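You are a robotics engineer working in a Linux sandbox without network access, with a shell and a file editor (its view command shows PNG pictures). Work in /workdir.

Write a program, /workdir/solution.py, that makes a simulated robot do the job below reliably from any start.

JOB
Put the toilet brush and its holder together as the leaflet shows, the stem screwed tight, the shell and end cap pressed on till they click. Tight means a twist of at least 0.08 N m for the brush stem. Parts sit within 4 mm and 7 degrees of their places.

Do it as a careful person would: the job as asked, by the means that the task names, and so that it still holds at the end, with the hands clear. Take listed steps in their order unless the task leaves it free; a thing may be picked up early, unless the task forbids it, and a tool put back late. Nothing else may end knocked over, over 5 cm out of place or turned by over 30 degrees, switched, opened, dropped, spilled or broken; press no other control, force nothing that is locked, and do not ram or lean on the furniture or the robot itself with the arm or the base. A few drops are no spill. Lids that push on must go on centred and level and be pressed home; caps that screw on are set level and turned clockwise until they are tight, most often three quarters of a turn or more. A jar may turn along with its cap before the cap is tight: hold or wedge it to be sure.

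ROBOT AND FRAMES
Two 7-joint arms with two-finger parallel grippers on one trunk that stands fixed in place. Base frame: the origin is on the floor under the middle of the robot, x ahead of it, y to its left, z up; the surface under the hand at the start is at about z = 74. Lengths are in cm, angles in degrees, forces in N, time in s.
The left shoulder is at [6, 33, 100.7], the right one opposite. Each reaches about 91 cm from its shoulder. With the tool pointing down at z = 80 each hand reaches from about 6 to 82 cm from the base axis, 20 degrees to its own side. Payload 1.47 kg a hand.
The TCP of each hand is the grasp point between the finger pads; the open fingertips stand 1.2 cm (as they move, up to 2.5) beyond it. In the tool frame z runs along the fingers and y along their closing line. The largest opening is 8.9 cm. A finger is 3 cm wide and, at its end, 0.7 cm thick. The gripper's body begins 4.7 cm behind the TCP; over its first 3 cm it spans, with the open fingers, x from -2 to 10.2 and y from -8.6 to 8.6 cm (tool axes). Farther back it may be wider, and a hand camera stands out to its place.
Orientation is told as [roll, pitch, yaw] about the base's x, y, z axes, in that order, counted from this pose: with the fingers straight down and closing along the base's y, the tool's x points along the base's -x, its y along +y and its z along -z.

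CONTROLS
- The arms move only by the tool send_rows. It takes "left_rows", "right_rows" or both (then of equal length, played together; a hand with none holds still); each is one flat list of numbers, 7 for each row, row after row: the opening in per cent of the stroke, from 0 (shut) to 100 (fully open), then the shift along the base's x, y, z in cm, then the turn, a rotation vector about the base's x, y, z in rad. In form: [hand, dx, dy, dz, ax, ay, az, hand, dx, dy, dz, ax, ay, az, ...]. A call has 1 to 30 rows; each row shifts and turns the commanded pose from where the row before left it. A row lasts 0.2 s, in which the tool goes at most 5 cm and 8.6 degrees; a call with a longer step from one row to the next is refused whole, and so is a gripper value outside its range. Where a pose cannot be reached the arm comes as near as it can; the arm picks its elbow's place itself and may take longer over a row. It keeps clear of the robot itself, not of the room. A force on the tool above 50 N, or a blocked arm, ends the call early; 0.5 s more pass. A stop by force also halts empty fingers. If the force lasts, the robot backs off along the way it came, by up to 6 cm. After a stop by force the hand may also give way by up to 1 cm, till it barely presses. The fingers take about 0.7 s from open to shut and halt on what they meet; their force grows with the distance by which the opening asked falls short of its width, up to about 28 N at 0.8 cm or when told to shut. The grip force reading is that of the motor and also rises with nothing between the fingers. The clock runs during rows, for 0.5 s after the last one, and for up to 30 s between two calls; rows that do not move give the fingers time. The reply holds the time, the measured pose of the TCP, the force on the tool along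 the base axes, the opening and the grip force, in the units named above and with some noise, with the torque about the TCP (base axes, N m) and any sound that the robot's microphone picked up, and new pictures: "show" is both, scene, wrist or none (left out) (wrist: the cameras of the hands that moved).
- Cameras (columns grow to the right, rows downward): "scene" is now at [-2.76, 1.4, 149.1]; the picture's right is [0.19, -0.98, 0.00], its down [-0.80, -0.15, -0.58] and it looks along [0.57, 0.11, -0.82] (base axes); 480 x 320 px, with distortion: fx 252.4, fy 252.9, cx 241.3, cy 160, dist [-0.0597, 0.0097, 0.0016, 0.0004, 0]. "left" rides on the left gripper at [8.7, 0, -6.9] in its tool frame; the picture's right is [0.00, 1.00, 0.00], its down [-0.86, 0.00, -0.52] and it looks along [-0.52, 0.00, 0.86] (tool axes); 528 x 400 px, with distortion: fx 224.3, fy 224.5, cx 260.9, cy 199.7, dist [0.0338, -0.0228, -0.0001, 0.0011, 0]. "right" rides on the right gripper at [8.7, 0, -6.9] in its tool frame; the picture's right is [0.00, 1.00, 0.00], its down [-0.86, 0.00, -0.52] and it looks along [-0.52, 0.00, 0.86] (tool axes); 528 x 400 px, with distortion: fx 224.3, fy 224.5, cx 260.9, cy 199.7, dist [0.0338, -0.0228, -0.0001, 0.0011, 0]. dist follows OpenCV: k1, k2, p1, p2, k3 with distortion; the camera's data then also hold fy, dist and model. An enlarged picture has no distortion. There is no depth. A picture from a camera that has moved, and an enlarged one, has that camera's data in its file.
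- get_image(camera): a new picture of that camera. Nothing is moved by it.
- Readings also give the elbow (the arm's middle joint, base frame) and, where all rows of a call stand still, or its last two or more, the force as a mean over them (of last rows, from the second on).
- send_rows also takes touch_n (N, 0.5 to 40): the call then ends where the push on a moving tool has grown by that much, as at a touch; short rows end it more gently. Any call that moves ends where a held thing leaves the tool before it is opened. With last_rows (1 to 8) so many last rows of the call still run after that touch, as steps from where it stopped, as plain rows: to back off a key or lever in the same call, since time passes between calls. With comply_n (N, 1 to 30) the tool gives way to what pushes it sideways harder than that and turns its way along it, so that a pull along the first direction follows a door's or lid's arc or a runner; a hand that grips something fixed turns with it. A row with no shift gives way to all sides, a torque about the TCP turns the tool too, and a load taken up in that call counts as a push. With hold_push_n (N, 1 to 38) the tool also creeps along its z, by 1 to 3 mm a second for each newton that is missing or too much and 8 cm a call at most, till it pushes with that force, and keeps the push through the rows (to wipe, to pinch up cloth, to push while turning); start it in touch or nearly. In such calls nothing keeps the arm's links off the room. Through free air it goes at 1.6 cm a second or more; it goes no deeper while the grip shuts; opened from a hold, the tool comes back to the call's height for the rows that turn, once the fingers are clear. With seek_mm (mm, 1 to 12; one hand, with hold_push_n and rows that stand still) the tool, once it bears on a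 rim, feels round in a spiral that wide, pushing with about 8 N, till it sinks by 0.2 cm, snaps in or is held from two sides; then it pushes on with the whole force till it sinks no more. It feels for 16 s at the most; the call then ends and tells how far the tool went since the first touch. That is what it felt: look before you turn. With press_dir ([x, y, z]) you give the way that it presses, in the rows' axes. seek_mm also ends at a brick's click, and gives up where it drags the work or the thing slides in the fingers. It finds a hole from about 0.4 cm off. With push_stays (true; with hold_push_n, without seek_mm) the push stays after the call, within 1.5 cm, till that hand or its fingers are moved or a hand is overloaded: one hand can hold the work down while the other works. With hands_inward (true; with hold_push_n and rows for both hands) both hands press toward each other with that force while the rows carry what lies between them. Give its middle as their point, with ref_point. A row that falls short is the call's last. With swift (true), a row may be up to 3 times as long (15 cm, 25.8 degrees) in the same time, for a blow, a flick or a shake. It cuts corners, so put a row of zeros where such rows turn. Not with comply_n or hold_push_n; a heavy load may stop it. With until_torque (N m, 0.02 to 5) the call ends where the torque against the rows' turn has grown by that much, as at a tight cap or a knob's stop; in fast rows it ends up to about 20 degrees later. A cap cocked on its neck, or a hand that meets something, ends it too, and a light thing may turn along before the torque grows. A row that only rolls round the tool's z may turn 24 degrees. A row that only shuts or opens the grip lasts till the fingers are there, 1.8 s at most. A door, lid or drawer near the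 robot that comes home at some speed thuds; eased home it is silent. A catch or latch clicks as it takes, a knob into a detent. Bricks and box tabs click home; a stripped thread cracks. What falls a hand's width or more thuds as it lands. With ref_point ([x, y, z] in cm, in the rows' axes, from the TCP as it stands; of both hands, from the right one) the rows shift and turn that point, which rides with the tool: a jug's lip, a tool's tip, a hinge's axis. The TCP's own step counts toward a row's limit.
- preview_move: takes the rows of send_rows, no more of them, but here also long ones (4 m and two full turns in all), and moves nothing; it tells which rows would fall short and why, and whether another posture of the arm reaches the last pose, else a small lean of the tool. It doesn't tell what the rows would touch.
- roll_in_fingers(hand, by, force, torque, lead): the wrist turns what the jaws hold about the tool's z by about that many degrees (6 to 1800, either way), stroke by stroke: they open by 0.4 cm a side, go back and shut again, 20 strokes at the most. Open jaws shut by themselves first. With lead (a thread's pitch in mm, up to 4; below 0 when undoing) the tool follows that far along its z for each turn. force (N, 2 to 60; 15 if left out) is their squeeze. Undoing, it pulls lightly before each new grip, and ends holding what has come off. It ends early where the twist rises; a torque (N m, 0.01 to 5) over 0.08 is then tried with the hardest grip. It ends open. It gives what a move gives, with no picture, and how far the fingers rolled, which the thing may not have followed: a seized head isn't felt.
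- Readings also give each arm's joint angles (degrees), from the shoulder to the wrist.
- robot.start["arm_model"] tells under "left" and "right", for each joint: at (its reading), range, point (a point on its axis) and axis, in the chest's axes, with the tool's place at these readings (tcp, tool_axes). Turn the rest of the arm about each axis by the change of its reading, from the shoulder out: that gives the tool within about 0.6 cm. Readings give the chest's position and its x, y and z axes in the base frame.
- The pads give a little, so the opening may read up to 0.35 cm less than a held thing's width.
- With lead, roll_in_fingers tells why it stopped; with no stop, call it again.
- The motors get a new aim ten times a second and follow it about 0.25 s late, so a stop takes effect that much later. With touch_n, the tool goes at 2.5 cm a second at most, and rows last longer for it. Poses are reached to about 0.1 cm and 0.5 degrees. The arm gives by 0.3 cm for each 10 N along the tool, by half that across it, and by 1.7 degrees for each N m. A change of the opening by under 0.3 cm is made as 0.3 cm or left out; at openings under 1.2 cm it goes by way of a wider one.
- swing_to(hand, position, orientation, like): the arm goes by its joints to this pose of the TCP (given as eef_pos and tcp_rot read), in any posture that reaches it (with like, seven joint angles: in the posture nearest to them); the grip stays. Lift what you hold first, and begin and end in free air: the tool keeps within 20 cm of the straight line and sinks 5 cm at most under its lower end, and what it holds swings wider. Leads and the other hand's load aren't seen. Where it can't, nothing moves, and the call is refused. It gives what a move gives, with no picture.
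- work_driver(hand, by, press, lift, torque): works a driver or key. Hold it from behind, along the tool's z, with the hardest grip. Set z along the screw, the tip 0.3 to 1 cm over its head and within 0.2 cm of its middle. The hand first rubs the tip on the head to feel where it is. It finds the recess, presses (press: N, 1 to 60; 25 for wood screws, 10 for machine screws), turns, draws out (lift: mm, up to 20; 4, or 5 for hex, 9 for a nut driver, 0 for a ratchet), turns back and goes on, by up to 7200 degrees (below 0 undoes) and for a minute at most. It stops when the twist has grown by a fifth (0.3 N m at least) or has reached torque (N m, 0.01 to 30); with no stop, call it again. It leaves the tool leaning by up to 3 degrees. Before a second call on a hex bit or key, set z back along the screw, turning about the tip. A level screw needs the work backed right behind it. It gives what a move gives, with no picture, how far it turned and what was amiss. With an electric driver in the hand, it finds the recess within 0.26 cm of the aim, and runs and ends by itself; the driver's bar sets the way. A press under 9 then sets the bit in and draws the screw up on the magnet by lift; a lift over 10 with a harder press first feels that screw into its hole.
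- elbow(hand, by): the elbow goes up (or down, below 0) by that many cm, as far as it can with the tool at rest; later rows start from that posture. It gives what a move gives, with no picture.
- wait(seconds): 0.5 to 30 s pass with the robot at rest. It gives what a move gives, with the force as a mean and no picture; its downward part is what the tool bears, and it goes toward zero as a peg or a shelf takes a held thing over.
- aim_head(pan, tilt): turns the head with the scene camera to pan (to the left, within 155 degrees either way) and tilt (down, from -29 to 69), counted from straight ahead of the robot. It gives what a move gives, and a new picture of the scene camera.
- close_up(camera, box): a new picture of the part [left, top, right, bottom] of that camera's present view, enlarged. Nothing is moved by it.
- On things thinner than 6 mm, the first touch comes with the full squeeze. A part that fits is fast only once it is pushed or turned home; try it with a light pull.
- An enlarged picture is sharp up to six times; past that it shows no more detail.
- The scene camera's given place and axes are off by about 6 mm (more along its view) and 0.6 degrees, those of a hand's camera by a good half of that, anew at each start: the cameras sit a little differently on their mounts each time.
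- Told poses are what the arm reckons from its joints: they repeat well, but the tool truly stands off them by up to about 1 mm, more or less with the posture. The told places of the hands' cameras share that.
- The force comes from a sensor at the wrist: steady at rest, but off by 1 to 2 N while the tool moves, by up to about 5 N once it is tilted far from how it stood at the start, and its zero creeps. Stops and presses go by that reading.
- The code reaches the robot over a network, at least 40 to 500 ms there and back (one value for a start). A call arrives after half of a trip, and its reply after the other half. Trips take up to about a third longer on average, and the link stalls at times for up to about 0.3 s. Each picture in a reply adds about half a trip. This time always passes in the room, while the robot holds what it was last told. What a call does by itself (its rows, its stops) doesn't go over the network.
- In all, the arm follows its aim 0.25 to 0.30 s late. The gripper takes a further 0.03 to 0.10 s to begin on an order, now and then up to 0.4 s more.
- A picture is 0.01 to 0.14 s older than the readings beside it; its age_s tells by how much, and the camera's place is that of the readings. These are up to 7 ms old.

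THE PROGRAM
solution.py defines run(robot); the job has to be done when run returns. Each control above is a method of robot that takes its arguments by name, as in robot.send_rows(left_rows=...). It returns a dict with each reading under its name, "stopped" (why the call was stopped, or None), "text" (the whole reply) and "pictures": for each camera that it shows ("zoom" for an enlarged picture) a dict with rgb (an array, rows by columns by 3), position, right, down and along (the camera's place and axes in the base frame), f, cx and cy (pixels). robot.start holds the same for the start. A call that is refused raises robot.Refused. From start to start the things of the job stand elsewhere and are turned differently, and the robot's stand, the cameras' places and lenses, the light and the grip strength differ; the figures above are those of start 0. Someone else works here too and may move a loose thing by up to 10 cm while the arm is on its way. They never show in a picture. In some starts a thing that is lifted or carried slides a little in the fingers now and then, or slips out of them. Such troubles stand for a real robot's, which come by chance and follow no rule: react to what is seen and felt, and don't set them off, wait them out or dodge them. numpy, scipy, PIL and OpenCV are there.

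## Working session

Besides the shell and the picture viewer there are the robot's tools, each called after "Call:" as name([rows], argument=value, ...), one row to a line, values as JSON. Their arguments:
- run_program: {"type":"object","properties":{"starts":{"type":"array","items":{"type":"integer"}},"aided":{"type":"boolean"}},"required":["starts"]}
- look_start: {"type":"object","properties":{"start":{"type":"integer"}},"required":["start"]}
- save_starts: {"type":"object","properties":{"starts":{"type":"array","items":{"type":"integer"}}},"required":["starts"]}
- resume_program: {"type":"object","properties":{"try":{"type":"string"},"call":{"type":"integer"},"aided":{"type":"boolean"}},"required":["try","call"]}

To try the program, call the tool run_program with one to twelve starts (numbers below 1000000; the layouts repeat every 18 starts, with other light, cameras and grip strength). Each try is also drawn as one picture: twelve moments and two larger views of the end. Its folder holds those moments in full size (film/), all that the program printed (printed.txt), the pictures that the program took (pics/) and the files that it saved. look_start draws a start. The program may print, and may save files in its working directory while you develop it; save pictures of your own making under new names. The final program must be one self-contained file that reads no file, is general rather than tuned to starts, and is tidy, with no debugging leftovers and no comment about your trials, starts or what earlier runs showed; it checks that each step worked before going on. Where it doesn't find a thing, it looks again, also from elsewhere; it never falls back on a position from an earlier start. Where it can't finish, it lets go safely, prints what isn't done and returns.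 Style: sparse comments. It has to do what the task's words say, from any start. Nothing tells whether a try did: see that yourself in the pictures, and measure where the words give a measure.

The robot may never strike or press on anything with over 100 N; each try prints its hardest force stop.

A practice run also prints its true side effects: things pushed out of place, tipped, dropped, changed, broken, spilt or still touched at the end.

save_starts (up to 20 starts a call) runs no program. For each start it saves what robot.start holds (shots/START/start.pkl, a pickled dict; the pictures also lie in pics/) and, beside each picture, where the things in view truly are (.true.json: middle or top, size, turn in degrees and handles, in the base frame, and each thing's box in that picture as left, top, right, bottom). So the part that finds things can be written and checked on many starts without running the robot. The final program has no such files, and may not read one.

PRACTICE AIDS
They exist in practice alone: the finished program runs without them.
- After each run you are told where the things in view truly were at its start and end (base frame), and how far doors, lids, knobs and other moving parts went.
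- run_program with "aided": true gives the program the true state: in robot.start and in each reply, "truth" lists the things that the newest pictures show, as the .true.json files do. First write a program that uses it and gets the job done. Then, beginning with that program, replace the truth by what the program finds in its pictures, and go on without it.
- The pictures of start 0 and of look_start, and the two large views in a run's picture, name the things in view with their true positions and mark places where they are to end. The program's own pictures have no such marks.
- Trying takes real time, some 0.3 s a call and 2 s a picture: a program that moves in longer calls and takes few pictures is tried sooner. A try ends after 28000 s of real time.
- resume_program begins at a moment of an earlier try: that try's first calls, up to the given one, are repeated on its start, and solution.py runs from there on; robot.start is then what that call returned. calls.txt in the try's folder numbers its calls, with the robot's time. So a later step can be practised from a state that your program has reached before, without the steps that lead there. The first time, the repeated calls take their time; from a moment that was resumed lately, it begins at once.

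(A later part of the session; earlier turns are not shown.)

Call:
run_program(starts=[109,110,111,113,114,115,116,117,118,120,121,123])

```text
start 109: the program ran to its end; ended at 47 s after 33 calls; force stops 0; side effects: none; picture: runs/017_start109/film.png
truly, at the start (base frame, cm): holder foot middle [48.2, 15.6, 74.9], turned -49.0 degrees; drip cup middle [46.4, 47.2, 79.6], turned -93.0 degrees; brush head middle [31.3, 7.9, 80.9], turned -104.0 degrees; splash guard middle [53.7, 34.0, 75.7], turned 112.0 degrees; handle grip middle [64.7, -10.4, 75.1], turned -97.0 degrees; holder shell middle [40.4, 33.4, 77.3], turned -26.0 degrees; brush stem middle [54.0, -17.0, 83.0], turned -99.0 degrees; end cap middle [39.2, -25.7, 75.0], turned -22.0 degrees; brush parts board middle [45.0, -10.0, 75.6], turned -99.0 degrees; brush leaflet middle [74.6, 20.2, 87.3], turned -87.0 degrees; cistern block box middle [61.0, -33.5, 78.1], turned -86.0 degrees; holder parts board middle [46.4, 47.2, 74.5], turned -93.0 degrees; cistern block box middle [70.0, -33.0, 78.1], turned -96.0 degrees
truly, at the end (base frame, cm): holder foot middle [48.2, 15.6, 74.9], turned -49.0 degrees; drip cup middle [46.4, 47.2, 79.6], turned -93.0 degrees; brush head middle [31.3, 7.9, 80.9], turned -104.0 degrees; splash guard middle [53.7, 34.0, 75.7], turned 112.0 degrees; handle grip middle [64.7, -10.4, 75.1], turned -97.0 degrees; holder shell middle [40.4, 33.4, 77.3], turned -26.0 degrees; brush stem middle [54.0, -17.0, 83.0], turned -99.0 degrees; end cap middle [39.2, -25.7, 75.0], turned -22.0 degrees; holder parts board middle [46.4, 47.2, 74.5], turned -93.0 degrees; cistern block box middle [61.0, -33.5, 78.1], turned -86.0 degrees; yellow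 display tray left front ear middle [56.1, -48.9, 74.1], turned to 0.0 degrees (shut 90.0, open 0.0)
truly, parts that move: yellow display tray left front ear turns from 90 (shut) to 0 (open) degrees: 0 at the start, 0 to 0 on the way, 0 at the end; yellow display tray left inner wall turns from 90 (shut) to 0 (open) degrees: 0 at the start, 0 to 0 on the way, 0 at the end; yellow display tray left wall top turns from 90 (shut) to 0 (open) degrees: 0 at the start, 0 to 0 on the way, 0 at the end; yellow display tray left outer wall turns from 90 (shut) to 0 (open) degrees: 0 at the start, 0 to 0 on the way, 0 at the end

start 110: the program ran to its end; ended at 51 s after 35 calls; force stops 0; side effects: none; picture: runs/017_start110/film.png
truly, at the start (base frame, cm): holder foot middle [54.2, 15.6, 74.9], turned -145.0 degrees; drip cup middle [47.3, 46.9, 79.6], turned -84.0 degrees; brush head middle [35.0, 7.3, 80.9], turned -76.0 degrees; splash guard middle [53.0, 33.8, 75.6], turned -105.0 degrees; handle grip middle [43.3, 4.4, 78.2], turned 44.0 degrees; holder shell middle [64.7, 50.9, 77.4], turned -129.0 degrees; brush stem middle [55.2, -24.0, 83.0], turned -96.0 degrees; end cap middle [52.6, 4.3, 75.0], turned -129.0 degrees; brush parts board middle [45.8, -17.6, 75.6], turned -96.0 degrees; brush leaflet middle [75.1, 18.9, 87.3], turned -90.0 degrees; cistern block box middle [61.0, -33.5, 78.1], turned -86.0 degrees; holder parts board middle [47.3, 46.9, 74.5], turned -84.0 degrees; cistern block box middle [70.0, -33.0, 78.1], turned -96.0 degrees; yellow display tray left front ear middle [56.1, -48.9, 74.1], turned to 0.0 degrees (shut 90.0, open 0.0); yellow display tray left inner wall middle [65.5, -43.1, 74.1], turned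 to 0.0 degrees (shut 90.0, open 0.0)
truly, at the end (base frame, cm): holder foot middle [54.2, 15.6, 74.9], turned -145.0 degrees; drip cup middle [47.3, 46.9, 79.6], turned -84.0 degrees; brush head middle [35.0, 7.3, 80.9], turned -76.0 degrees; splash guard middle [53.0, 33.8, 75.6], turned -105.0 degrees; handle grip middle [43.3, 4.4, 78.2], turned 44.0 degrees; holder shell middle [64.7, 50.9, 77.4], turned -129.0 degrees; brush stem middle [55.2, -24.0, 83.0], turned -96.0 degrees; end cap middle [52.6, 4.3, 75.0], turned -129.0 degrees; holder parts board middle [47.3, 46.9, 74.5], turned -84.0 degrees; cistern block box middle [61.0, -33.5, 78.1], turned -86.0 degrees; brush parts board middle [45.8, -17.6, 75.6], turned -96.0 degrees; yellow display tray left front ear middle [56.1, -48.9, 74.1], turned to 0.0 degrees (shut 90.0, open 0.0)
truly, parts that move: yellow display tray left front ear turns from 90 (shut) to 0 (open) degrees: 0 at the start, 0 to 0 on the way, 0 at the end; yellow display tray left inner wall turns from 90 (shut) to 0 (open) degrees: 0 at the start, 0 to 0 on the way, 0 at the end; yellow display tray left wall top turns from 90 (shut) to 0 (open) degrees: 0 at the start, 0 to 0 on the way, 0 at the end; yellow display tray left outer wall turns from 90 (shut) to 0 (open) degrees: 0 at the start, 0 to 0 on the way, 0 at the end

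start 111: the program ran to its end; ended at 49 s after 34 calls; force stops 0; side effects: none; picture: runs/017_start111/film.png
truly, at the start (base frame, cm): holder foot middle [48.2, 9.6, 74.9], turned 131.0 degrees; drip cup middle [41.9, 39.8, 79.6], turned -84.0 degrees; brush head middle [40.2, -2.7, 80.9], turned -35.0 degrees; splash guard middle [32.2, 22.7, 75.2], turned -3.0 degrees; handle grip middle [28.8, 7.1, 78.2], turned -98.0 degrees; holder shell middle [22.9, 36.6, 77.2], turned -88.0 degrees; brush stem middle [48.9, -27.1, 83.0], turned -87.0 degrees; end cap middle [30.7, -31.4, 75.8], turned -159.0 degrees; cistern block box middle [56.0, -38.5, 78.1], turned -86.0 degrees; cistern block box middle [65.0, -38.0, 78.1], turned -96.0 degrees; brush parts board middle [38.6, -22.1, 75.6], turned -87.0 degrees; yellow display tray left inner wall middle [60.5, -48.1, 74.1], turned to 0.0 degrees (shut 90.0, open 0.0); yellow display tray left wall top middle [60.5, -51.0, 74.1], turned to 0.0 degrees (shut 90.0, open 0.0); yellow display tray left outer wall middle [60.5, -54.0, 74.1], turned to 0.0 degrees (shut 90.0, open 0.0); yellow display tray left front ear middle [51.1, -53.9, 74.1], turned to 0.0 degrees (shut 90.0, open 0.0); brush leaflet middle [71.2, 8.9, 87.3], turned -94.0 degrees
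truly, at the end (base frame, cm): holder foot middle [48.2, 9.6, 74.9], turned 131.0 degrees; drip cup middle [41.9, 39.8, 79.6], turned -84.0 degrees; brush head middle [40.2, -2.7, 80.9], turned -35.0 degrees; splash guard middle [32.2, 22.7, 75.2], turned -3.0 degrees; handle grip middle [28.8, 7.1, 78.2], turned -98.0 degrees; holder shell middle [22.9, 36.6, 77.2], turned -88.0 degrees; brush stem middle [48.9, -27.1, 83.0], turned -87.0 degrees; end cap middle [30.7, -31.4, 75.8], turned -159.0 degrees; cistern block box middle [56.0, -38.5, 78.1], turned -86.0 degrees; holder parts board middle [41.9, 39.8, 74.5], turned -84.0 degrees; brush parts board middle [38.6, -22.1, 75.6], turned -87.0 degrees; bleach ticket middle [48.6, 72.2, 77.1], turned -90.0 degrees; yellow display tray left front ear middle [51.1, -53.9, 74.1], turned to 0.0 degrees (shut 90.0, open 0.0); cistern block box middle [65.0, -38.0, 78.1], turned -96.0 degrees; small toilet cleaner bottle middle [61.5, 65.1, 82.9], turned 78.0 degrees
truly, parts that move: yellow display tray left inner wall turns from 90 (shut) to 0 (open) degrees: 0 at the start, 0 to 0 on the way, 0 at the end; yellow display tray left wall top turns from 90 (shut) to 0 (open) degrees: 0 at the start, 0 to 0 on the way, 0 at the end; yellow display tray left outer wall turns from 90 (shut) to 0 (open) degrees: 0 at the start, 0 to 0 on the way, 0 at the end; yellow display tray left front ear turns from 90 (shut) to 0 (open) degrees: 0 at the start, 0 to 0 on the way, 0 at the end

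start 113: the program ran to its end; ended at 52 s after 35 calls; force stops 0; side effects: none; picture: runs/017_start113/film.png
truly, at the start (base frame, cm): holder foot middle [56.7, 25.1, 74.9], turned 66.0 degrees; drip cup middle [58.0, 60.5, 79.6], turned -104.0 degrees; brush head middle [62.8, -10.3, 81.7], turned 39.0 degrees; splash guard middle [69.9, 49.9, 76.0], turned -98.0 degrees; handle grip middle [65.8, 9.3, 78.2], turned 122.0 degrees; holder shell middle [45.7, 45.9, 77.2], turned 93.0 degrees; brush stem middle [68.1, -10.0, 83.0], turned -90.0 degrees; end cap middle [69.5, -5.8, 75.8], turned -32.0 degrees; yellow display tray right front ear middle [66.1, -67.0, 74.1], turned to 0.0 degrees (shut 90.0, open 0.0); yellow display tray front wall middle [66.0, -53.0, 74.1], turned to 0.0 degrees (shut 90.0, open 0.0); yellow display tray right outer wall middle [75.5, -67.0, 74.1], turned to 0.0 degrees (shut 90.0, open 0.0); yellow display tray right wall top middle [75.5, -70.0, 74.1], turned to 0.0 degrees (shut 90.0, open 0.0); yellow display tray right inner wall middle [75.5, -72.9, 74.1], turned to 0.0 degrees (shut 90.0, open 0.0); yellow display tray middle [75.5, -53.0, 74.1], turned -90.0 degrees; yellow display tray left front ear middle [66.1, -38.9, 74.1], turned to 0.0 degrees (shut 90.0, open 0.0); holder parts board middle [58.2, 58.5, 74.5], turned -89.0 degrees
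truly, at the end (base frame, cm): holder foot middle [56.7, 25.1, 74.9], turned 66.0 degrees; drip cup middle [58.0, 60.5, 79.6], turned -104.0 degrees; brush head middle [62.8, -10.3, 81.7], turned 39.0 degrees; splash guard middle [69.9, 49.9, 76.0], turned -98.0 degrees; handle grip middle [65.8, 9.3, 78.2], turned 122.0 degrees; holder shell middle [45.7, 45.9, 77.2], turned 93.0 degrees; brush stem middle [68.1, -10.0, 83.0], turned -90.0 degrees; end cap middle [69.5, -5.8, 75.8], turned -32.0 degrees
truly, parts that move: yellow display tray right front ear turns from 90 (shut) to 0 (open) degrees: 0 at the start, 0 to 0 on the way, 0 at the end; yellow display tray front wall turns from 90 (shut) to 0 (open) degrees: 0 at the start, 0 to 0 on the way, 0 at the end; yellow display tray right outer wall turns from 90 (shut) to 0 (open) degrees: 0 at the start, 0 to 0 on the way, 0 at the end; yellow display tray right wall top turns from 90 (shut) to 0 (open) degrees: 0 at the start, 0 to 0 on the way, 0 at the end; yellow display tray right inner wall turns from 90 (shut) to 0 (open) degrees: 0 at the start, 0 to 0 on the way, 0 at the end; yellow display tray left front ear turns from 90 (shut) to 0 (open) degrees: 0 at the start, 0 to 0 on the way, 0 at the end; yellow display tray left outer wall turns from 90 (shut) to 0 (open) degrees: 0 at the start, 0 to 0 on the way, 0 at the end; yellow display tray left inner wall turns from 90 (shut) to 0 (open) degrees: 0 at the start, 0 to 0 on the way, 0 at the end

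start 114: the program ran to its end; ended at 58 s after 33 calls; force stops 0; side effects: none; picture: runs/017_start114/film.png
truly, at the start (base frame, cm): holder foot middle [59.7, 25.2, 74.9], turned -95.0 degrees; drip cup middle [50.2, 52.6, 79.6], turned -95.0 degrees; brush head middle [42.7, 21.3, 80.9], turned 37.0 degrees; splash guard middle [39.2, 33.5, 75.2], turned 115.0 degrees; handle grip middle [59.1, -5.0, 79.0], turned 33.0 degrees; holder shell middle [54.0, 40.6, 77.5], turned 171.0 degrees; brush stem middle [61.6, -15.2, 83.0], turned -91.0 degrees; end cap middle [49.7, 4.4, 75.0], turned -34.0 degrees; brush parts board middle [51.7, -9.5, 75.6], turned -91.0 degrees; cistern block box middle [66.0, -28.5, 78.1], turned -86.0 degrees; cistern block box middle [75.0, -28.0, 78.1], turned -96.0 degrees; holder parts board middle [50.2, 52.6, 74.5], turned -95.0 degrees
truly, at the end (base frame, cm): holder foot middle [59.7, 25.2, 74.9], turned -95.0 degrees; drip cup middle [50.2, 52.6, 79.6], turned -95.0 degrees; brush head middle [42.7, 21.3, 80.9], turned 37.0 degrees; splash guard middle [39.2, 33.5, 75.2], turned 115.0 degrees; handle grip middle [59.1, -5.0, 79.0], turned 33.0 degrees; holder shell middle [54.0, 40.6, 77.5], turned 171.0 degrees; brush stem middle [61.6, -15.2, 83.0], turned -91.0 degrees; end cap middle [49.7, 4.4, 75.0], turned -34.0 degrees; holder parts board middle [50.2, 52.6, 74.5], turned -95.0 degrees
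truly, parts that move: yellow display tray left front ear turns from 90 (shut) to 0 (open) degrees: 0 at the start, 0 to 0 on the way, 0 at the end; yellow display tray left inner wall turns from 90 (shut) to 0 (open) degrees: 0 at the start, 0 to 0 on the way, 0 at the end; yellow display tray left wall top turns from 90 (shut) to 0 (open) degrees: 0 at the start, 0 to 0 on the way, 0 at the end; yellow display tray left outer wall turns from 90 (shut) to 0 (open) degrees: 0 at the start, 0 to 0 on the way, 0 at the end

start 115: the program ran to its end; ended at 58 s after 35 calls; force stops 0; side effects: none; picture: runs/017_start115/film.png
truly, at the start (base frame, cm): holder foot middle [51.0, 17.6, 74.9], turned -15.0 degrees; drip cup middle [48.8, 47.6, 79.6], turned -43.0 degrees; brush head middle [40.3, -20.2, 81.7], turned -22.0 degrees; splash guard middle [35.8, 42.1, 75.7], turned -62.0 degrees; handle grip middle [40.0, 17.2, 78.2], turned 123.0 degrees; holder shell middle [59.1, 34.8, 77.3], turned -33.0 degrees; brush stem middle [61.6, -17.6, 83.0], turned -88.0 degrees; end cap middle [61.3, 9.0, 75.0], turned 167.0 degrees; brush parts board middle [51.4, -12.4, 75.6], turned -88.0 degrees; cistern block box middle [66.0, -28.5, 78.1], turned -86.0 degrees; cistern block box middle [75.0, -28.0, 78.1], turned -96.0 degrees; yellow display tray left front ear middle [61.1, -43.9, 74.1], turned to 0.0 degrees (shut 90.0, open 0.0); holder parts board middle [52.1, 49.1, 74.5], turned -91.0 degrees; brush leaflet middle [83.0, 16.5, 87.3], turned -94.0 degrees; yellow display tray left inner wall middle [70.5, -38.0, 74.1], turned to 0.0 degrees (shut 90.0, open 0.0)
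truly, at the end (base frame, cm): holder foot middle [51.0, 17.6, 74.9], turned -15.0 degrees; drip cup middle [48.8, 47.6, 79.6], turned -43.0 degrees; brush head middle [40.3, -20.2, 81.7], turned -22.0 degrees; splash guard middle [35.8, 42.1, 75.7], turned -62.0 degrees; handle grip middle [40.0, 17.2, 78.2], turned 123.0 degrees; holder shell middle [59.1, 34.8, 77.3], turned -33.0 degrees; brush stem middle [61.6, -17.6, 83.0], turned -88.0 degrees; end cap middle [61.3, 9.0, 75.0], turned 167.0 degrees; holder parts board middle [52.1, 49.1, 74.5], turned -91.0 degrees
truly, parts that move: yellow display tray left front ear turns from 90 (shut) to 0 (open) degrees: 0 at the start, 0 to 0 on the way, 0 at the end; yellow display tray left inner wall turns from 90 (shut) to 0 (open) degrees: 0 at the start, 0 to 0 on the way, 0 at the end; yellow display tray left wall top turns from 90 (shut) to 0 (open) degrees: 0 at the start, 0 to 0 on the way, 0 at the end; yellow display tray left outer wall turns from 90 (shut) to 0 (open) degrees: 0 at the start, 0 to 0 on the way, 0 at the end

start 116: the program ran to its end; ended at 50 s after 33 calls; force stops 0; side effects: none; picture: runs/017_start116/film.png
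truly, at the start (base frame, cm): holder foot middle [48.1, 22.9, 74.9], turned -126.0 degrees; drip cup middle [38.7, 54.2, 79.6], turned 91.0 degrees; brush head middle [36.1, -6.7, 81.7], turned -120.0 degrees; splash guard middle [45.4, 39.2, 75.7], turned 126.0 degrees; handle grip middle [26.9, 0.6, 79.0], turned -29.0 degrees; holder shell middle [66.9, 56.6, 76.9], turned 127.0 degrees; brush stem middle [49.4, -6.0, 83.0], turned -99.0 degrees; end cap middle [62.5, -1.0, 75.0], turned -47.0 degrees; brush leaflet middle [68.6, 25.8, 87.3], turned -90.0 degrees; holder parts board middle [41.5, 51.6, 74.5], turned -87.0 degrees; brush parts board middle [40.4, 1.0, 75.6], turned -99.0 degrees; cistern block box middle [56.0, -23.5, 78.1], turned -86.0 degrees; cistern block box middle [65.0, -23.0, 78.1], turned -96.0 degrees
truly, at the end (base frame, cm): holder foot middle [48.1, 22.9, 74.9], turned -126.0 degrees; drip cup middle [38.7, 54.2, 79.6], turned 91.0 degrees; brush head middle [36.1, -6.7, 81.7], turned -120.0 degrees; splash guard middle [45.4, 39.2, 75.7], turned 126.0 degrees; handle grip middle [26.9, 0.6, 79.0], turned -29.0 degrees; holder shell middle [66.9, 56.6, 76.9], turned 127.0 degrees; brush stem middle [49.4, -6.0, 83.0], turned -99.0 degrees; end cap middle [62.5, -1.0, 75.0], turned -47.0 degrees; holder parts board middle [41.5, 51.6, 74.5], turned -87.0 degrees; yellow display tray left front ear middle [51.1, -38.9, 74.1], turned to 0.0 degrees (shut 90.0, open 0.0); cistern block box middle [56.0, -23.5, 78.1], turned -86.0 degrees; yellow display tray front wall middle [50.9, -53.0, 74.1], turned to 0.0 degrees (shut 90.0, open 0.0); yellow display tray left outer wall middle [60.5, -39.0, 74.1], turned to 0.0 degrees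 (shut 90.0, open 0.0); yellow display tray left wall top middle [60.5, -36.0, 74.1], turned to 0.0 degrees (shut 90.0, open 0.0)
truly, parts that move: yellow display tray left inner wall turns from 90 (shut) to 0 (open) degrees: 0 at the start, 0 to 0 on the way, 0 at the end; yellow display tray left front ear turns from 90 (shut) to 0 (open) degrees: 0 at the start, 0 to 0 on the way, 0 at the end; yellow display tray left wall top turns from 90 (shut) to 0 (open) degrees: 0 at the start, 0 to 0 on the way, 0 at the end; yellow display tray left outer wall turns from 90 (shut) to 0 (open) degrees: 0 at the start, 0 to 0 on the way, 0 at the end; yellow display tray left back ear turns from 90 (shut) to 0 (open) degrees: 0 at the start, 0 to 0 on the way, 0 at the end; yellow display tray front wall turns from 90 (shut) to 0 (open) degrees: 0 at the start, 0 to 0 on the way, 0 at the end

start 117: the program ran to its end; ended at 45 s after 34 calls; force stops 0; side effects: none; picture: runs/017_start117/film.png
truly, at the start (base frame, cm): holder foot middle [41.2, 16.5, 74.9], turned 122.0 degrees; drip cup middle [39.5, 50.9, 79.6], turned 122.0 degrees; brush head middle [29.7, 5.8, 80.9], turned 13.0 degrees; splash guard middle [25.7, 54.4, 75.9], turned 177.0 degrees; handle grip middle [57.3, -20.9, 79.0], turned 74.0 degrees; holder shell middle [58.1, 54.6, 77.5], turned -19.0 degrees; brush stem middle [52.8, -17.1, 83.0], turned -91.0 degrees; end cap middle [32.9, 32.4, 75.0], turned 39.0 degrees; cistern block box middle [56.0, -28.5, 78.1], turned -86.0 degrees; brush parts board middle [42.9, -11.4, 75.6], turned -91.0 degrees; cistern block box middle [65.0, -28.0, 78.1], turned -96.0 degrees; yellow display tray left front ear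 middle [51.1, -43.9, 74.1], turned to 0.0 degrees (shut 90.0, open 0.0); yellow display tray left inner wall middle [60.5, -38.1, 74.1], turned to 0.0 degrees (shut 90.0, open 0.0); brush leaflet middle [73.3, 23.6, 87.3], turned -95.0 degrees; yellow display tray left wall top middle [60.5, -41.0, 74.1], turned to 0.0 degrees (shut 90.0, open 0.0); yellow display tray left outer wall middle [60.5, -44.0, 74.1], turned to 0.0 degrees (shut 90.0, open 0.0)
truly, at the end (base frame, cm): holder foot middle [41.2, 16.5, 74.9], turned 122.0 degrees; drip cup middle [39.5, 50.9, 79.6], turned 122.0 degrees; brush head middle [29.7, 5.8, 80.9], turned 13.0 degrees; splash guard middle [25.7, 54.4, 75.9], turned 177.0 degrees; handle grip middle [57.3, -20.9, 79.0], turned 74.0 degrees; holder shell middle [58.1, 54.6, 77.5], turned -19.0 degrees; brush stem middle [52.8, -17.1, 83.0], turned -91.0 degrees; end cap middle [32.9, 32.4, 75.0], turned 39.0 degrees; holder parts board middle [42.3, 50.6, 74.5], turned -79.0 degrees; cistern block box middle [56.0, -28.5, 78.1], turned -86.0 degrees; yellow display tray left front ear middle [51.1, -43.9, 74.1], turned to 0.0 degrees (shut 90.0, open 0.0); yellow display tray front wall middle [51.0, -58.0, 74.1], turned to 0.0 degrees (shut 90.0, open 0.0); yellow display tray left inner wall middle [60.5, -38.1, 74.1], turned to 0.0 degrees (shut 90.0, open 0.0); yellow display tray left wall top middle [60.5, -41.0, 74.1], turned to 0.0 degrees (shut 90.0, open 0.0)
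truly, parts that move: yellow display tray left front ear turns from 90 (shut) to 0 (open) degrees: 0 at the start, 0 to 0 on the way, 0 at the end; yellow display tray left inner wall turns from 90 (shut) to 0 (open) degrees: 0 at the start, 0 to 0 on the way, 0 at the end; yellow display tray left wall top turns from 90 (shut) to 0 (open) degrees: 0 at the start, 0 to 0 on the way, 0 at the end; yellow display tray left outer wall turns from 90 (shut) to 0 (open) degrees: 0 at the start, 0 to 0 on the way, 0 at the end; yellow display tray front wall turns from 90 (shut) to 0 (open) degrees: 0 at the start, 0 to 0 on the way, 0 at the end

start 118: the program ran to its end; ended at 43 s after 34 calls; force stops 0; side effects: none; picture: runs/017_start118/film.png
truly, at the start (base frame, cm): holder foot middle [52.3, 9.0, 74.9], turned -85.0 degrees; drip cup middle [46.7, 36.5, 79.6], turned 100.0 degrees; brush head middle [38.9, 13.9, 80.9], turned -16.0 degrees; splash guard middle [33.5, 24.2, 75.6], turned -91.0 degrees; handle grip middle [63.7, 4.9, 78.2], turned -174.0 degrees; holder shell middle [55.9, 43.8, 77.7], turned -143.0 degrees; brush stem middle [58.0, -19.1, 83.0], turned -85.0 degrees; end cap middle [63.9, -32.2, 75.0], turned -165.0 degrees; brush parts board middle [47.6, -14.6, 75.6], turned -85.0 degrees; holder parts board middle [45.1, 39.7, 74.5], turned -82.0 degrees; cistern block box middle [61.0, -38.5, 78.1], turned -86.0 degrees; brush leaflet middle [77.8, 7.8, 87.3], turned -89.0 degrees; cistern block box middle [70.0, -38.0, 78.1], turned -96.0 degrees
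truly, at the end (base frame, cm): holder foot middle [52.3, 9.0, 74.9], turned -85.0 degrees; drip cup middle [46.7, 36.5, 79.6], turned 100.0 degrees; brush head middle [38.9, 13.9, 80.9], turned -16.0 degrees; splash guard middle [33.5, 24.2, 75.6], turned -91.0 degrees; handle grip middle [63.7, 4.9, 78.2], turned -174.0 degrees; holder shell middle [55.9, 43.8, 77.7], turned -143.0 degrees; brush stem middle [58.0, -19.1, 83.0], turned -85.0 degrees; end cap middle [63.9, -32.2, 75.0], turned -165.0 degrees; holder parts board middle [45.1, 39.7, 74.5], turned -82.0 degrees; cistern block box middle [61.0, -38.5, 78.1], turned -86.0 degrees
truly, parts that move: yellow display tray left inner wall turns from 90 (shut) to 0 (open) degrees: 0 at the start, 0 to 0 on the way, 0 at the end; yellow display tray left front ear turns from 90 (shut) to 0 (open) degrees: 0 at the start, 0 to 0 on the way, 0 at the end

start 120: the program ran to its end; ended at 50 s after 34 calls; force stops 0; side effects: none; picture: runs/017_start120/film.png
truly, at the start (base frame, cm): holder foot middle [48.5, 15.3, 74.9], turned -134.0 degrees; drip cup middle [45.2, 42.7, 79.6], turned -20.0 degrees; brush head middle [41.4, 1.3, 75.0], turned 17.0 degrees; splash guard middle [51.0, 52.5, 76.0], turned 1.0 degrees; handle grip middle [53.8, -21.6, 79.0], turned -81.0 degrees; holder shell middle [31.6, 28.2, 76.9], turned -160.0 degrees; brush stem middle [49.6, -23.8, 83.0], turned -93.0 degrees; end cap middle [32.3, 17.3, 75.0], turned 84.0 degrees; brush parts board middle [39.9, -17.7, 75.6], turned -93.0 degrees; cistern block box middle [56.0, -33.5, 78.1], turned -86.0 degrees; brush leaflet middle [73.3, 17.3, 87.3], turned -90.0 degrees; cistern block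 box middle [65.0, -33.0, 78.1], turned -96.0 degrees; yellow display tray left front ear middle [51.1, -48.9, 74.1], turned to 0.0 degrees (shut 90.0, open 0.0); yellow display tray left inner wall middle [60.5, -43.1, 74.1], turned to 0.0 degrees (shut 90.0, open 0.0); holder parts board middle [41.2, 45.3, 74.5], turned -94.0 degrees; yellow display tray left wall top middle [60.5, -46.0, 74.1], turned to 0.0 degrees (shut 90.0, open 0.0)
truly, at the end (base frame, cm): holder foot middle [48.5, 15.3, 74.9], turned -134.0 degrees; drip cup middle [45.2, 42.7, 79.6], turned -20.0 degrees; brush head middle [41.4, 1.3, 75.0], turned 17.0 degrees; splash guard middle [51.0, 52.5, 76.0], turned 1.0 degrees; handle grip middle [53.8, -21.6, 79.0], turned -81.0 degrees; holder shell middle [31.6, 28.2, 76.9], turned -160.0 degrees; brush stem middle [49.6, -23.8, 83.0], turned -93.0 degrees; end cap middle [32.3, 17.3, 75.0], turned 84.0 degrees; holder parts board middle [41.2, 45.3, 74.5], turned -94.0 degrees; cistern block box middle [56.0, -33.5, 78.1], turned -86.0 degrees; yellow display tray left front ear middle [51.1, -48.9, 74.1], turned to 0.0 degrees (shut 90.0, open 0.0); brush parts board middle [39.9, -17.7, 75.6], turned -93.0 degrees; cistern block box middle [65.0, -33.0, 78.1], turned -96.0 degrees
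truly, parts that move: yellow display tray left front ear turns from 90 (shut) to 0 (open) degrees: 0 at the start, 0 to 0 on the way, 0 at the end; yellow display tray left inner wall turns from 90 (shut) to 0 (open) degrees: 0 at the start, 0 to 0 on the way, 0 at the end; yellow display tray left wall top turns from 90 (shut) to 0 (open) degrees: 0 at the start, 0 to 0 on the way, 0 at the end; yellow display tray left outer wall turns from 90 (shut) to 0 (open) degrees: 0 at the start, 0 to 0 on the way, 0 at the end

start 121: the program ran to its end; ended at 47 s after 34 calls; force stops 0; side effects: none; picture: runs/017_start121/film.png
truly, at the start (base frame, cm): holder foot middle [49.5, 22.5, 74.9], turned 1.0 degrees; drip cup middle [38.8, 52.1, 79.6], turned -92.0 degrees; brush head middle [39.5, 7.9, 80.9], turned 49.0 degrees; splash guard middle [32.9, 34.4, 75.2], turned 33.0 degrees; handle grip middle [49.7, 6.9, 78.2], turned -68.0 degrees; holder shell middle [54.8, 50.5, 77.6], turned 74.0 degrees; brush stem middle [55.6, -18.6, 83.0], turned -89.0 degrees; end cap middle [59.5, 2.1, 75.0], turned -98.0 degrees; brush parts board middle [45.5, -13.3, 75.6], turned -89.0 degrees; cistern block box middle [56.0, -28.5, 78.1], turned -86.0 degrees; cistern block box middle [65.0, -28.0, 78.1], turned -96.0 degrees; yellow display tray left inner wall middle [60.5, -38.1, 74.1], turned to 0.0 degrees (shut 90.0, open 0.0); yellow display tray left front ear middle [51.1, -43.9, 74.1], turned to 0.0 degrees (shut 90.0, open 0.0); yellow display tray left wall top middle [60.5, -41.0, 74.1], turned to 0.0 degrees (shut 90.0, open 0.0); yellow display tray left outer wall middle [60.5, -44.0, 74.1], turned to 0.0 degrees (shut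 90.0, open 0.0); holder parts board middle [38.8, 52.1, 74.5], turned -92.0 degrees
truly, at the end (base frame, cm): holder foot middle [49.5, 22.5, 74.9], turned 1.0 degrees; drip cup middle [38.8, 52.1, 79.6], turned -92.0 degrees; brush head middle [39.5, 7.9, 80.9], turned 49.0 degrees; splash guard middle [32.9, 34.4, 75.2], turned 33.0 degrees; handle grip middle [49.7, 6.9, 78.2], turned -68.0 degrees; holder shell middle [54.8, 50.5, 77.6], turned 74.0 degrees; brush stem middle [55.6, -18.6, 83.0], turned -89.0 degrees; end cap middle [59.5, 2.1, 75.0], turned -98.0 degrees; holder parts board middle [38.8, 52.1, 74.5], turned -92.0 degrees; cistern block box middle [56.0, -28.5, 78.1], turned -86.0 degrees; yellow display tray left front ear middle [51.1, -43.9, 74.1], turned to 0.0 degrees (shut 90.0, open 0.0); yellow display tray front wall middle [50.9, -58.0, 74.1], turned to 0.0 degrees (shut 90.0, open 0.0); yellow display tray left inner wall middle [60.5, -38.1, 74.1], turned to 0.0 degrees (shut 90.0, open 0.0)
truly, parts that move: yellow display tray left inner wall turns from 90 (shut) to 0 (open) degrees: 0 at the start, 0 to 0 on the way, 0 at the end; yellow display tray left front ear turns from 90 (shut) to 0 (open) degrees: 0 at the start, 0 to 0 on the way, 0 at the end; yellow display tray left wall top turns from 90 (shut) to 0 (open) degrees: 0 at the start, 0 to 0 on the way, 0 at the end; yellow display tray left outer wall turns from 90 (shut) to 0 (open) degrees: 0 at the start, 0 to 0 on the way, 0 at the end; yellow display tray front wall turns from 90 (shut) to 0 (open) degrees: 0 at the start, 0 to 0 on the way, 0 at the end

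start 123: the program ran to its end; ended at 43 s after 32 calls; force stops 0; side effects: none; picture: runs/017_start123/film.png
truly, at the start (base frame, cm): holder foot middle [53.9, 23.2, 74.9], turned -26.0 degrees; drip cup middle [52.0, 50.7, 79.6], turned -41.0 degrees; brush head middle [78.3, -4.0, 80.9], turned 86.0 degrees; splash guard middle [48.2, 36.1, 75.2], turned -2.0 degrees; handle grip middle [38.5, -7.1, 79.0], turned -24.0 degrees; holder shell middle [69.1, 57.1, 77.1], turned -173.0 degrees; brush stem middle [58.7, -12.6, 83.0], turned -97.0 degrees; end cap middle [62.7, 10.1, 75.0], turned 77.0 degrees; cistern block box middle [66.0, -28.5, 78.1], turned -86.0 degrees; brush parts board middle [49.4, -5.9, 75.6], turned -97.0 degrees; cistern block box middle [75.0, -28.0, 78.1], turned -96.0 degrees; yellow display tray left front ear middle [61.1, -43.9, 74.1], turned to 0.0 degrees (shut 90.0, open 0.0); yellow display tray left inner wall middle [70.5, -38.0, 74.1], turned to 0.0 degrees (shut 90.0, open 0.0); yellow display tray left wall top middle [70.5, -41.0, 74.1], turned to 0.0 degrees (shut 90.0, open 0.0); yellow display tray left outer wall middle [70.5, -44.0, 74.1], turned to 0.0 degrees (shut 90.0, open 0.0); holder parts board middle [49.9, 52.7, 74.5], turned -95.0 degrees
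truly, at the end (base frame, cm): holder foot middle [53.9, 23.2, 74.9], turned -26.0 degrees; drip cup middle [52.0, 50.7, 79.6], turned -41.0 degrees; brush head middle [78.3, -4.0, 80.9], turned 86.0 degrees; splash guard middle [48.2, 36.1, 75.2], turned -2.0 degrees; handle grip middle [38.5, -7.1, 79.0], turned -24.0 degrees; holder shell middle [69.1, 57.1, 77.1], turned -173.0 degrees; brush stem middle [58.7, -12.6, 83.0], turned -97.0 degrees; end cap middle [62.7, 10.1, 75.0], turned 77.0 degrees; holder parts board middle [49.9, 52.7, 74.5], turned -95.0 degrees
truly, parts that move: yellow display tray left front ear turns from 90 (shut) to 0 (open) degrees: 0 at the start, 0 to 0 on the way, 0 at the end; yellow display tray left inner wall turns from 90 (shut) to 0 (open) degrees: 0 at the start, 0 to 0 on the way, 0 at the end; yellow display tray left wall top turns from 90 (shut) to 0 (open) degrees: 0 at the start, 0 to 0 on the way, 0 at the end; yellow display tray left outer wall turns from 90 (shut) to 0 (open) degrees: 0 at the start, 0 to 0 on the way, 0 at the end; yellow display tray left back ear turns from 90 (shut) to 0 (open) degrees: 0 at the start, 0 to 0 on the way, 0 at the end
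```

```bash
cd /workdir; for s in 109 110 111; do grep -e plan -e unreach -e reach runs/017_start$s/printed.txt | cut -c1-110; echo; done; cat runs/017_start109/pics/005*.json; ls runs/017_start109/pics | head -20; df -h . | tail -1
```

```text
   plan [ 22.  -9.   0. 109.   6.  78. -69.] [0.03] got [ 30.  -9.  -7. 109.   5.  78. -67.] err [-0.07  0.04 
   plan [ -7. -32.  -1. 134.   4.  52. -10.] [0.] got [  2. -32.  -9. 134.  -2.  52.  -5.] err [0.1  0.05 0.05
   plan [-20.  -6.  -0. 108. -11.  75.  72.] [0.04] got [-20.  -6.   0. 108. -11.  75.  73.] err [ 0.08 -0.   
   plan [-44. -25.  -3. 117.  11.  94.  64.] [0.05] got [-29. -26. -14. 117.   7.  93.  69.] err [-0.05  0.08 
   plan [ 43.   8.   1.  90.   7.  75. -48.] [0.03] got [ 58.   9. -16.  90.  10.  75. -50.] err [0.02 0.11 0.
   plan [ 31. -18.   4. 122. -16.  55.  42.] [0.03] got [ 55. -19. -17. 122. -25.  58.  48.] err [-0.03  0.01 
   plan [ 11.  -9.   2. 108.  -6.  83. 103.] [0.07] got [ 36. -10. -21. 108. -10.  84. 107.] err [0.04 0.08 0.
   plan swing got [ 11. -10.   2. 108.  -6.  82. 103.]
   plan [-20. -35.  -1. 125.  13.  90.  89.] [0.06] got [  1. -36. -15. 125.   5.  88.  98.] err [-0.04  0.03 

   plan [ 22.  -9.   0. 109.   6.  78. -69.] [0.03] got [ 67. -12. -40. 109.  -2.  78. -62.] err [-0.05 -0.02 
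   plan swing got [ 22.  -9.   0. 109.   6.  78. -69.]
   plan [ -7. -32.  -1. 134.   4.  52. -10.] [0.] got [ -5. -32.  -3. 134.   3.  53.  -9.] err [-0.05  0.    0
   plan [-20.  -6.  -0. 108. -11.  75.  72.] [0.04] got [-28.  -7.   8. 108. -10.  74.  72.] err [-0.08 -0.08 
   plan [-44. -25.  -3. 117.  11.  94.  64.] [0.05] got [-36. -26.  -8. 117.   9.  94.  67.] err [ 0.04  0.01 
   plan [ 43.   8.   0.  91.   7.  75. -48.] [0.03] got [ 81.  11. -43.  90.  15.  76. -53.] err [-0.06  0.02 
   plan swing got [ 42.   8.   1.  90.   7.  75. -48.]
   plan [ 31. -18.   4. 122. -16.  55.  41.] [0.03] got [ 35. -18.   1. 121. -18.  56.  42.] err [-0.01 -0.02 
   plan [ 11.  -9.   2. 108.  -6.  83. 103.] [0.07] got [ 15.  -9.  -2. 108.  -6.  83. 104.] err [ 0.01 -0.01 
   plan [-20. -35.  -1. 125.  13.  90.  89.] [0.06] got [  9. -38. -20. 125.   1.  88. 102.] err [ 0.07  0.04 
   plan swing got [-21. -35.  -1. 125.  13.  90.  89.]

   plan [ 22.  -9.   0. 109.   6.  78. -69.] [0.03] got [ 22.  -9.   1. 108.   6.  78. -68.] err [ 0.02 -0.01 
   plan [ -7. -32.  -1. 134.   4.  52. -10.] [0.] got [ -6. -32.  -2. 134.   3.  52. -10.] err [-0.01  0.01 -0
   plan [-20.  -6.  -0. 108. -11.  75.  72.] [0.04] got [-29.  -6.   8. 108. -10.  75.  72.] err [ 0.02 -0.06 
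   plan [-44. -25.  -3. 117.  11.  94.  64.] [0.05] got [-37. -26.  -8. 118.   9.  93.  66.] err [-0.1  -0.07 
   plan [ 43.   8.   0.  90.   7.  75. -48.] [0.03] got [-15.  20.  70.  90. -13.  76. -35.] err [ 0.16 -0.03 
   plan swing got [ 42.   9.   2.  90.   7.  75. -48.]
   plan [ 31. -18.   4. 122. -16.  55.  41.] [0.03] got [ 33. -18.   2. 122. -17.  55.  42.] err [ 0.   -0.06 
   plan [ 11.  -9.   2. 108.  -6.  83. 103.] [0.07] got [ 16.  -9.  -4. 107.  -6.  84. 104.] err [ 0.13 -0.11 
   plan [-20. -35.  -1. 125.  13.  90.  89.] [0.06] got [  8. -38. -19. 126.   2.  88. 102.] err [-0.04 -0.02 
   plan swing got [-20. -35.  -1. 125.  13.  90.  89.]

{"position": [46.03, 5.94, 116.08], "right": [-1.0, -0.0041, 0.0018], "down": [-0.0029, 0.9066, 0.4219], "along": [-0.0033, 0.4219, -0.9066], "f": 224.3, "cx": 260.9, "cy": 199.7, "fy": 224.5, "dist": [0.0338, -0.0228, -0.0001, 0.0011, 0], "model": "radial", "age_s": 0.053}000_left.json
000_left.png
000_right.json
000_right.png
000_scene.json
000_scene.png
005_left.json
005_left.png
007_left.json
007_left.png
010_left.json
010_left.png
012_left.json
012_left.png
015_left.json
015_left.png
017_left.json
017_left.png
021_right.json
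021_right.png
/dev/vda        252G  1.8G   80G   3% /
```

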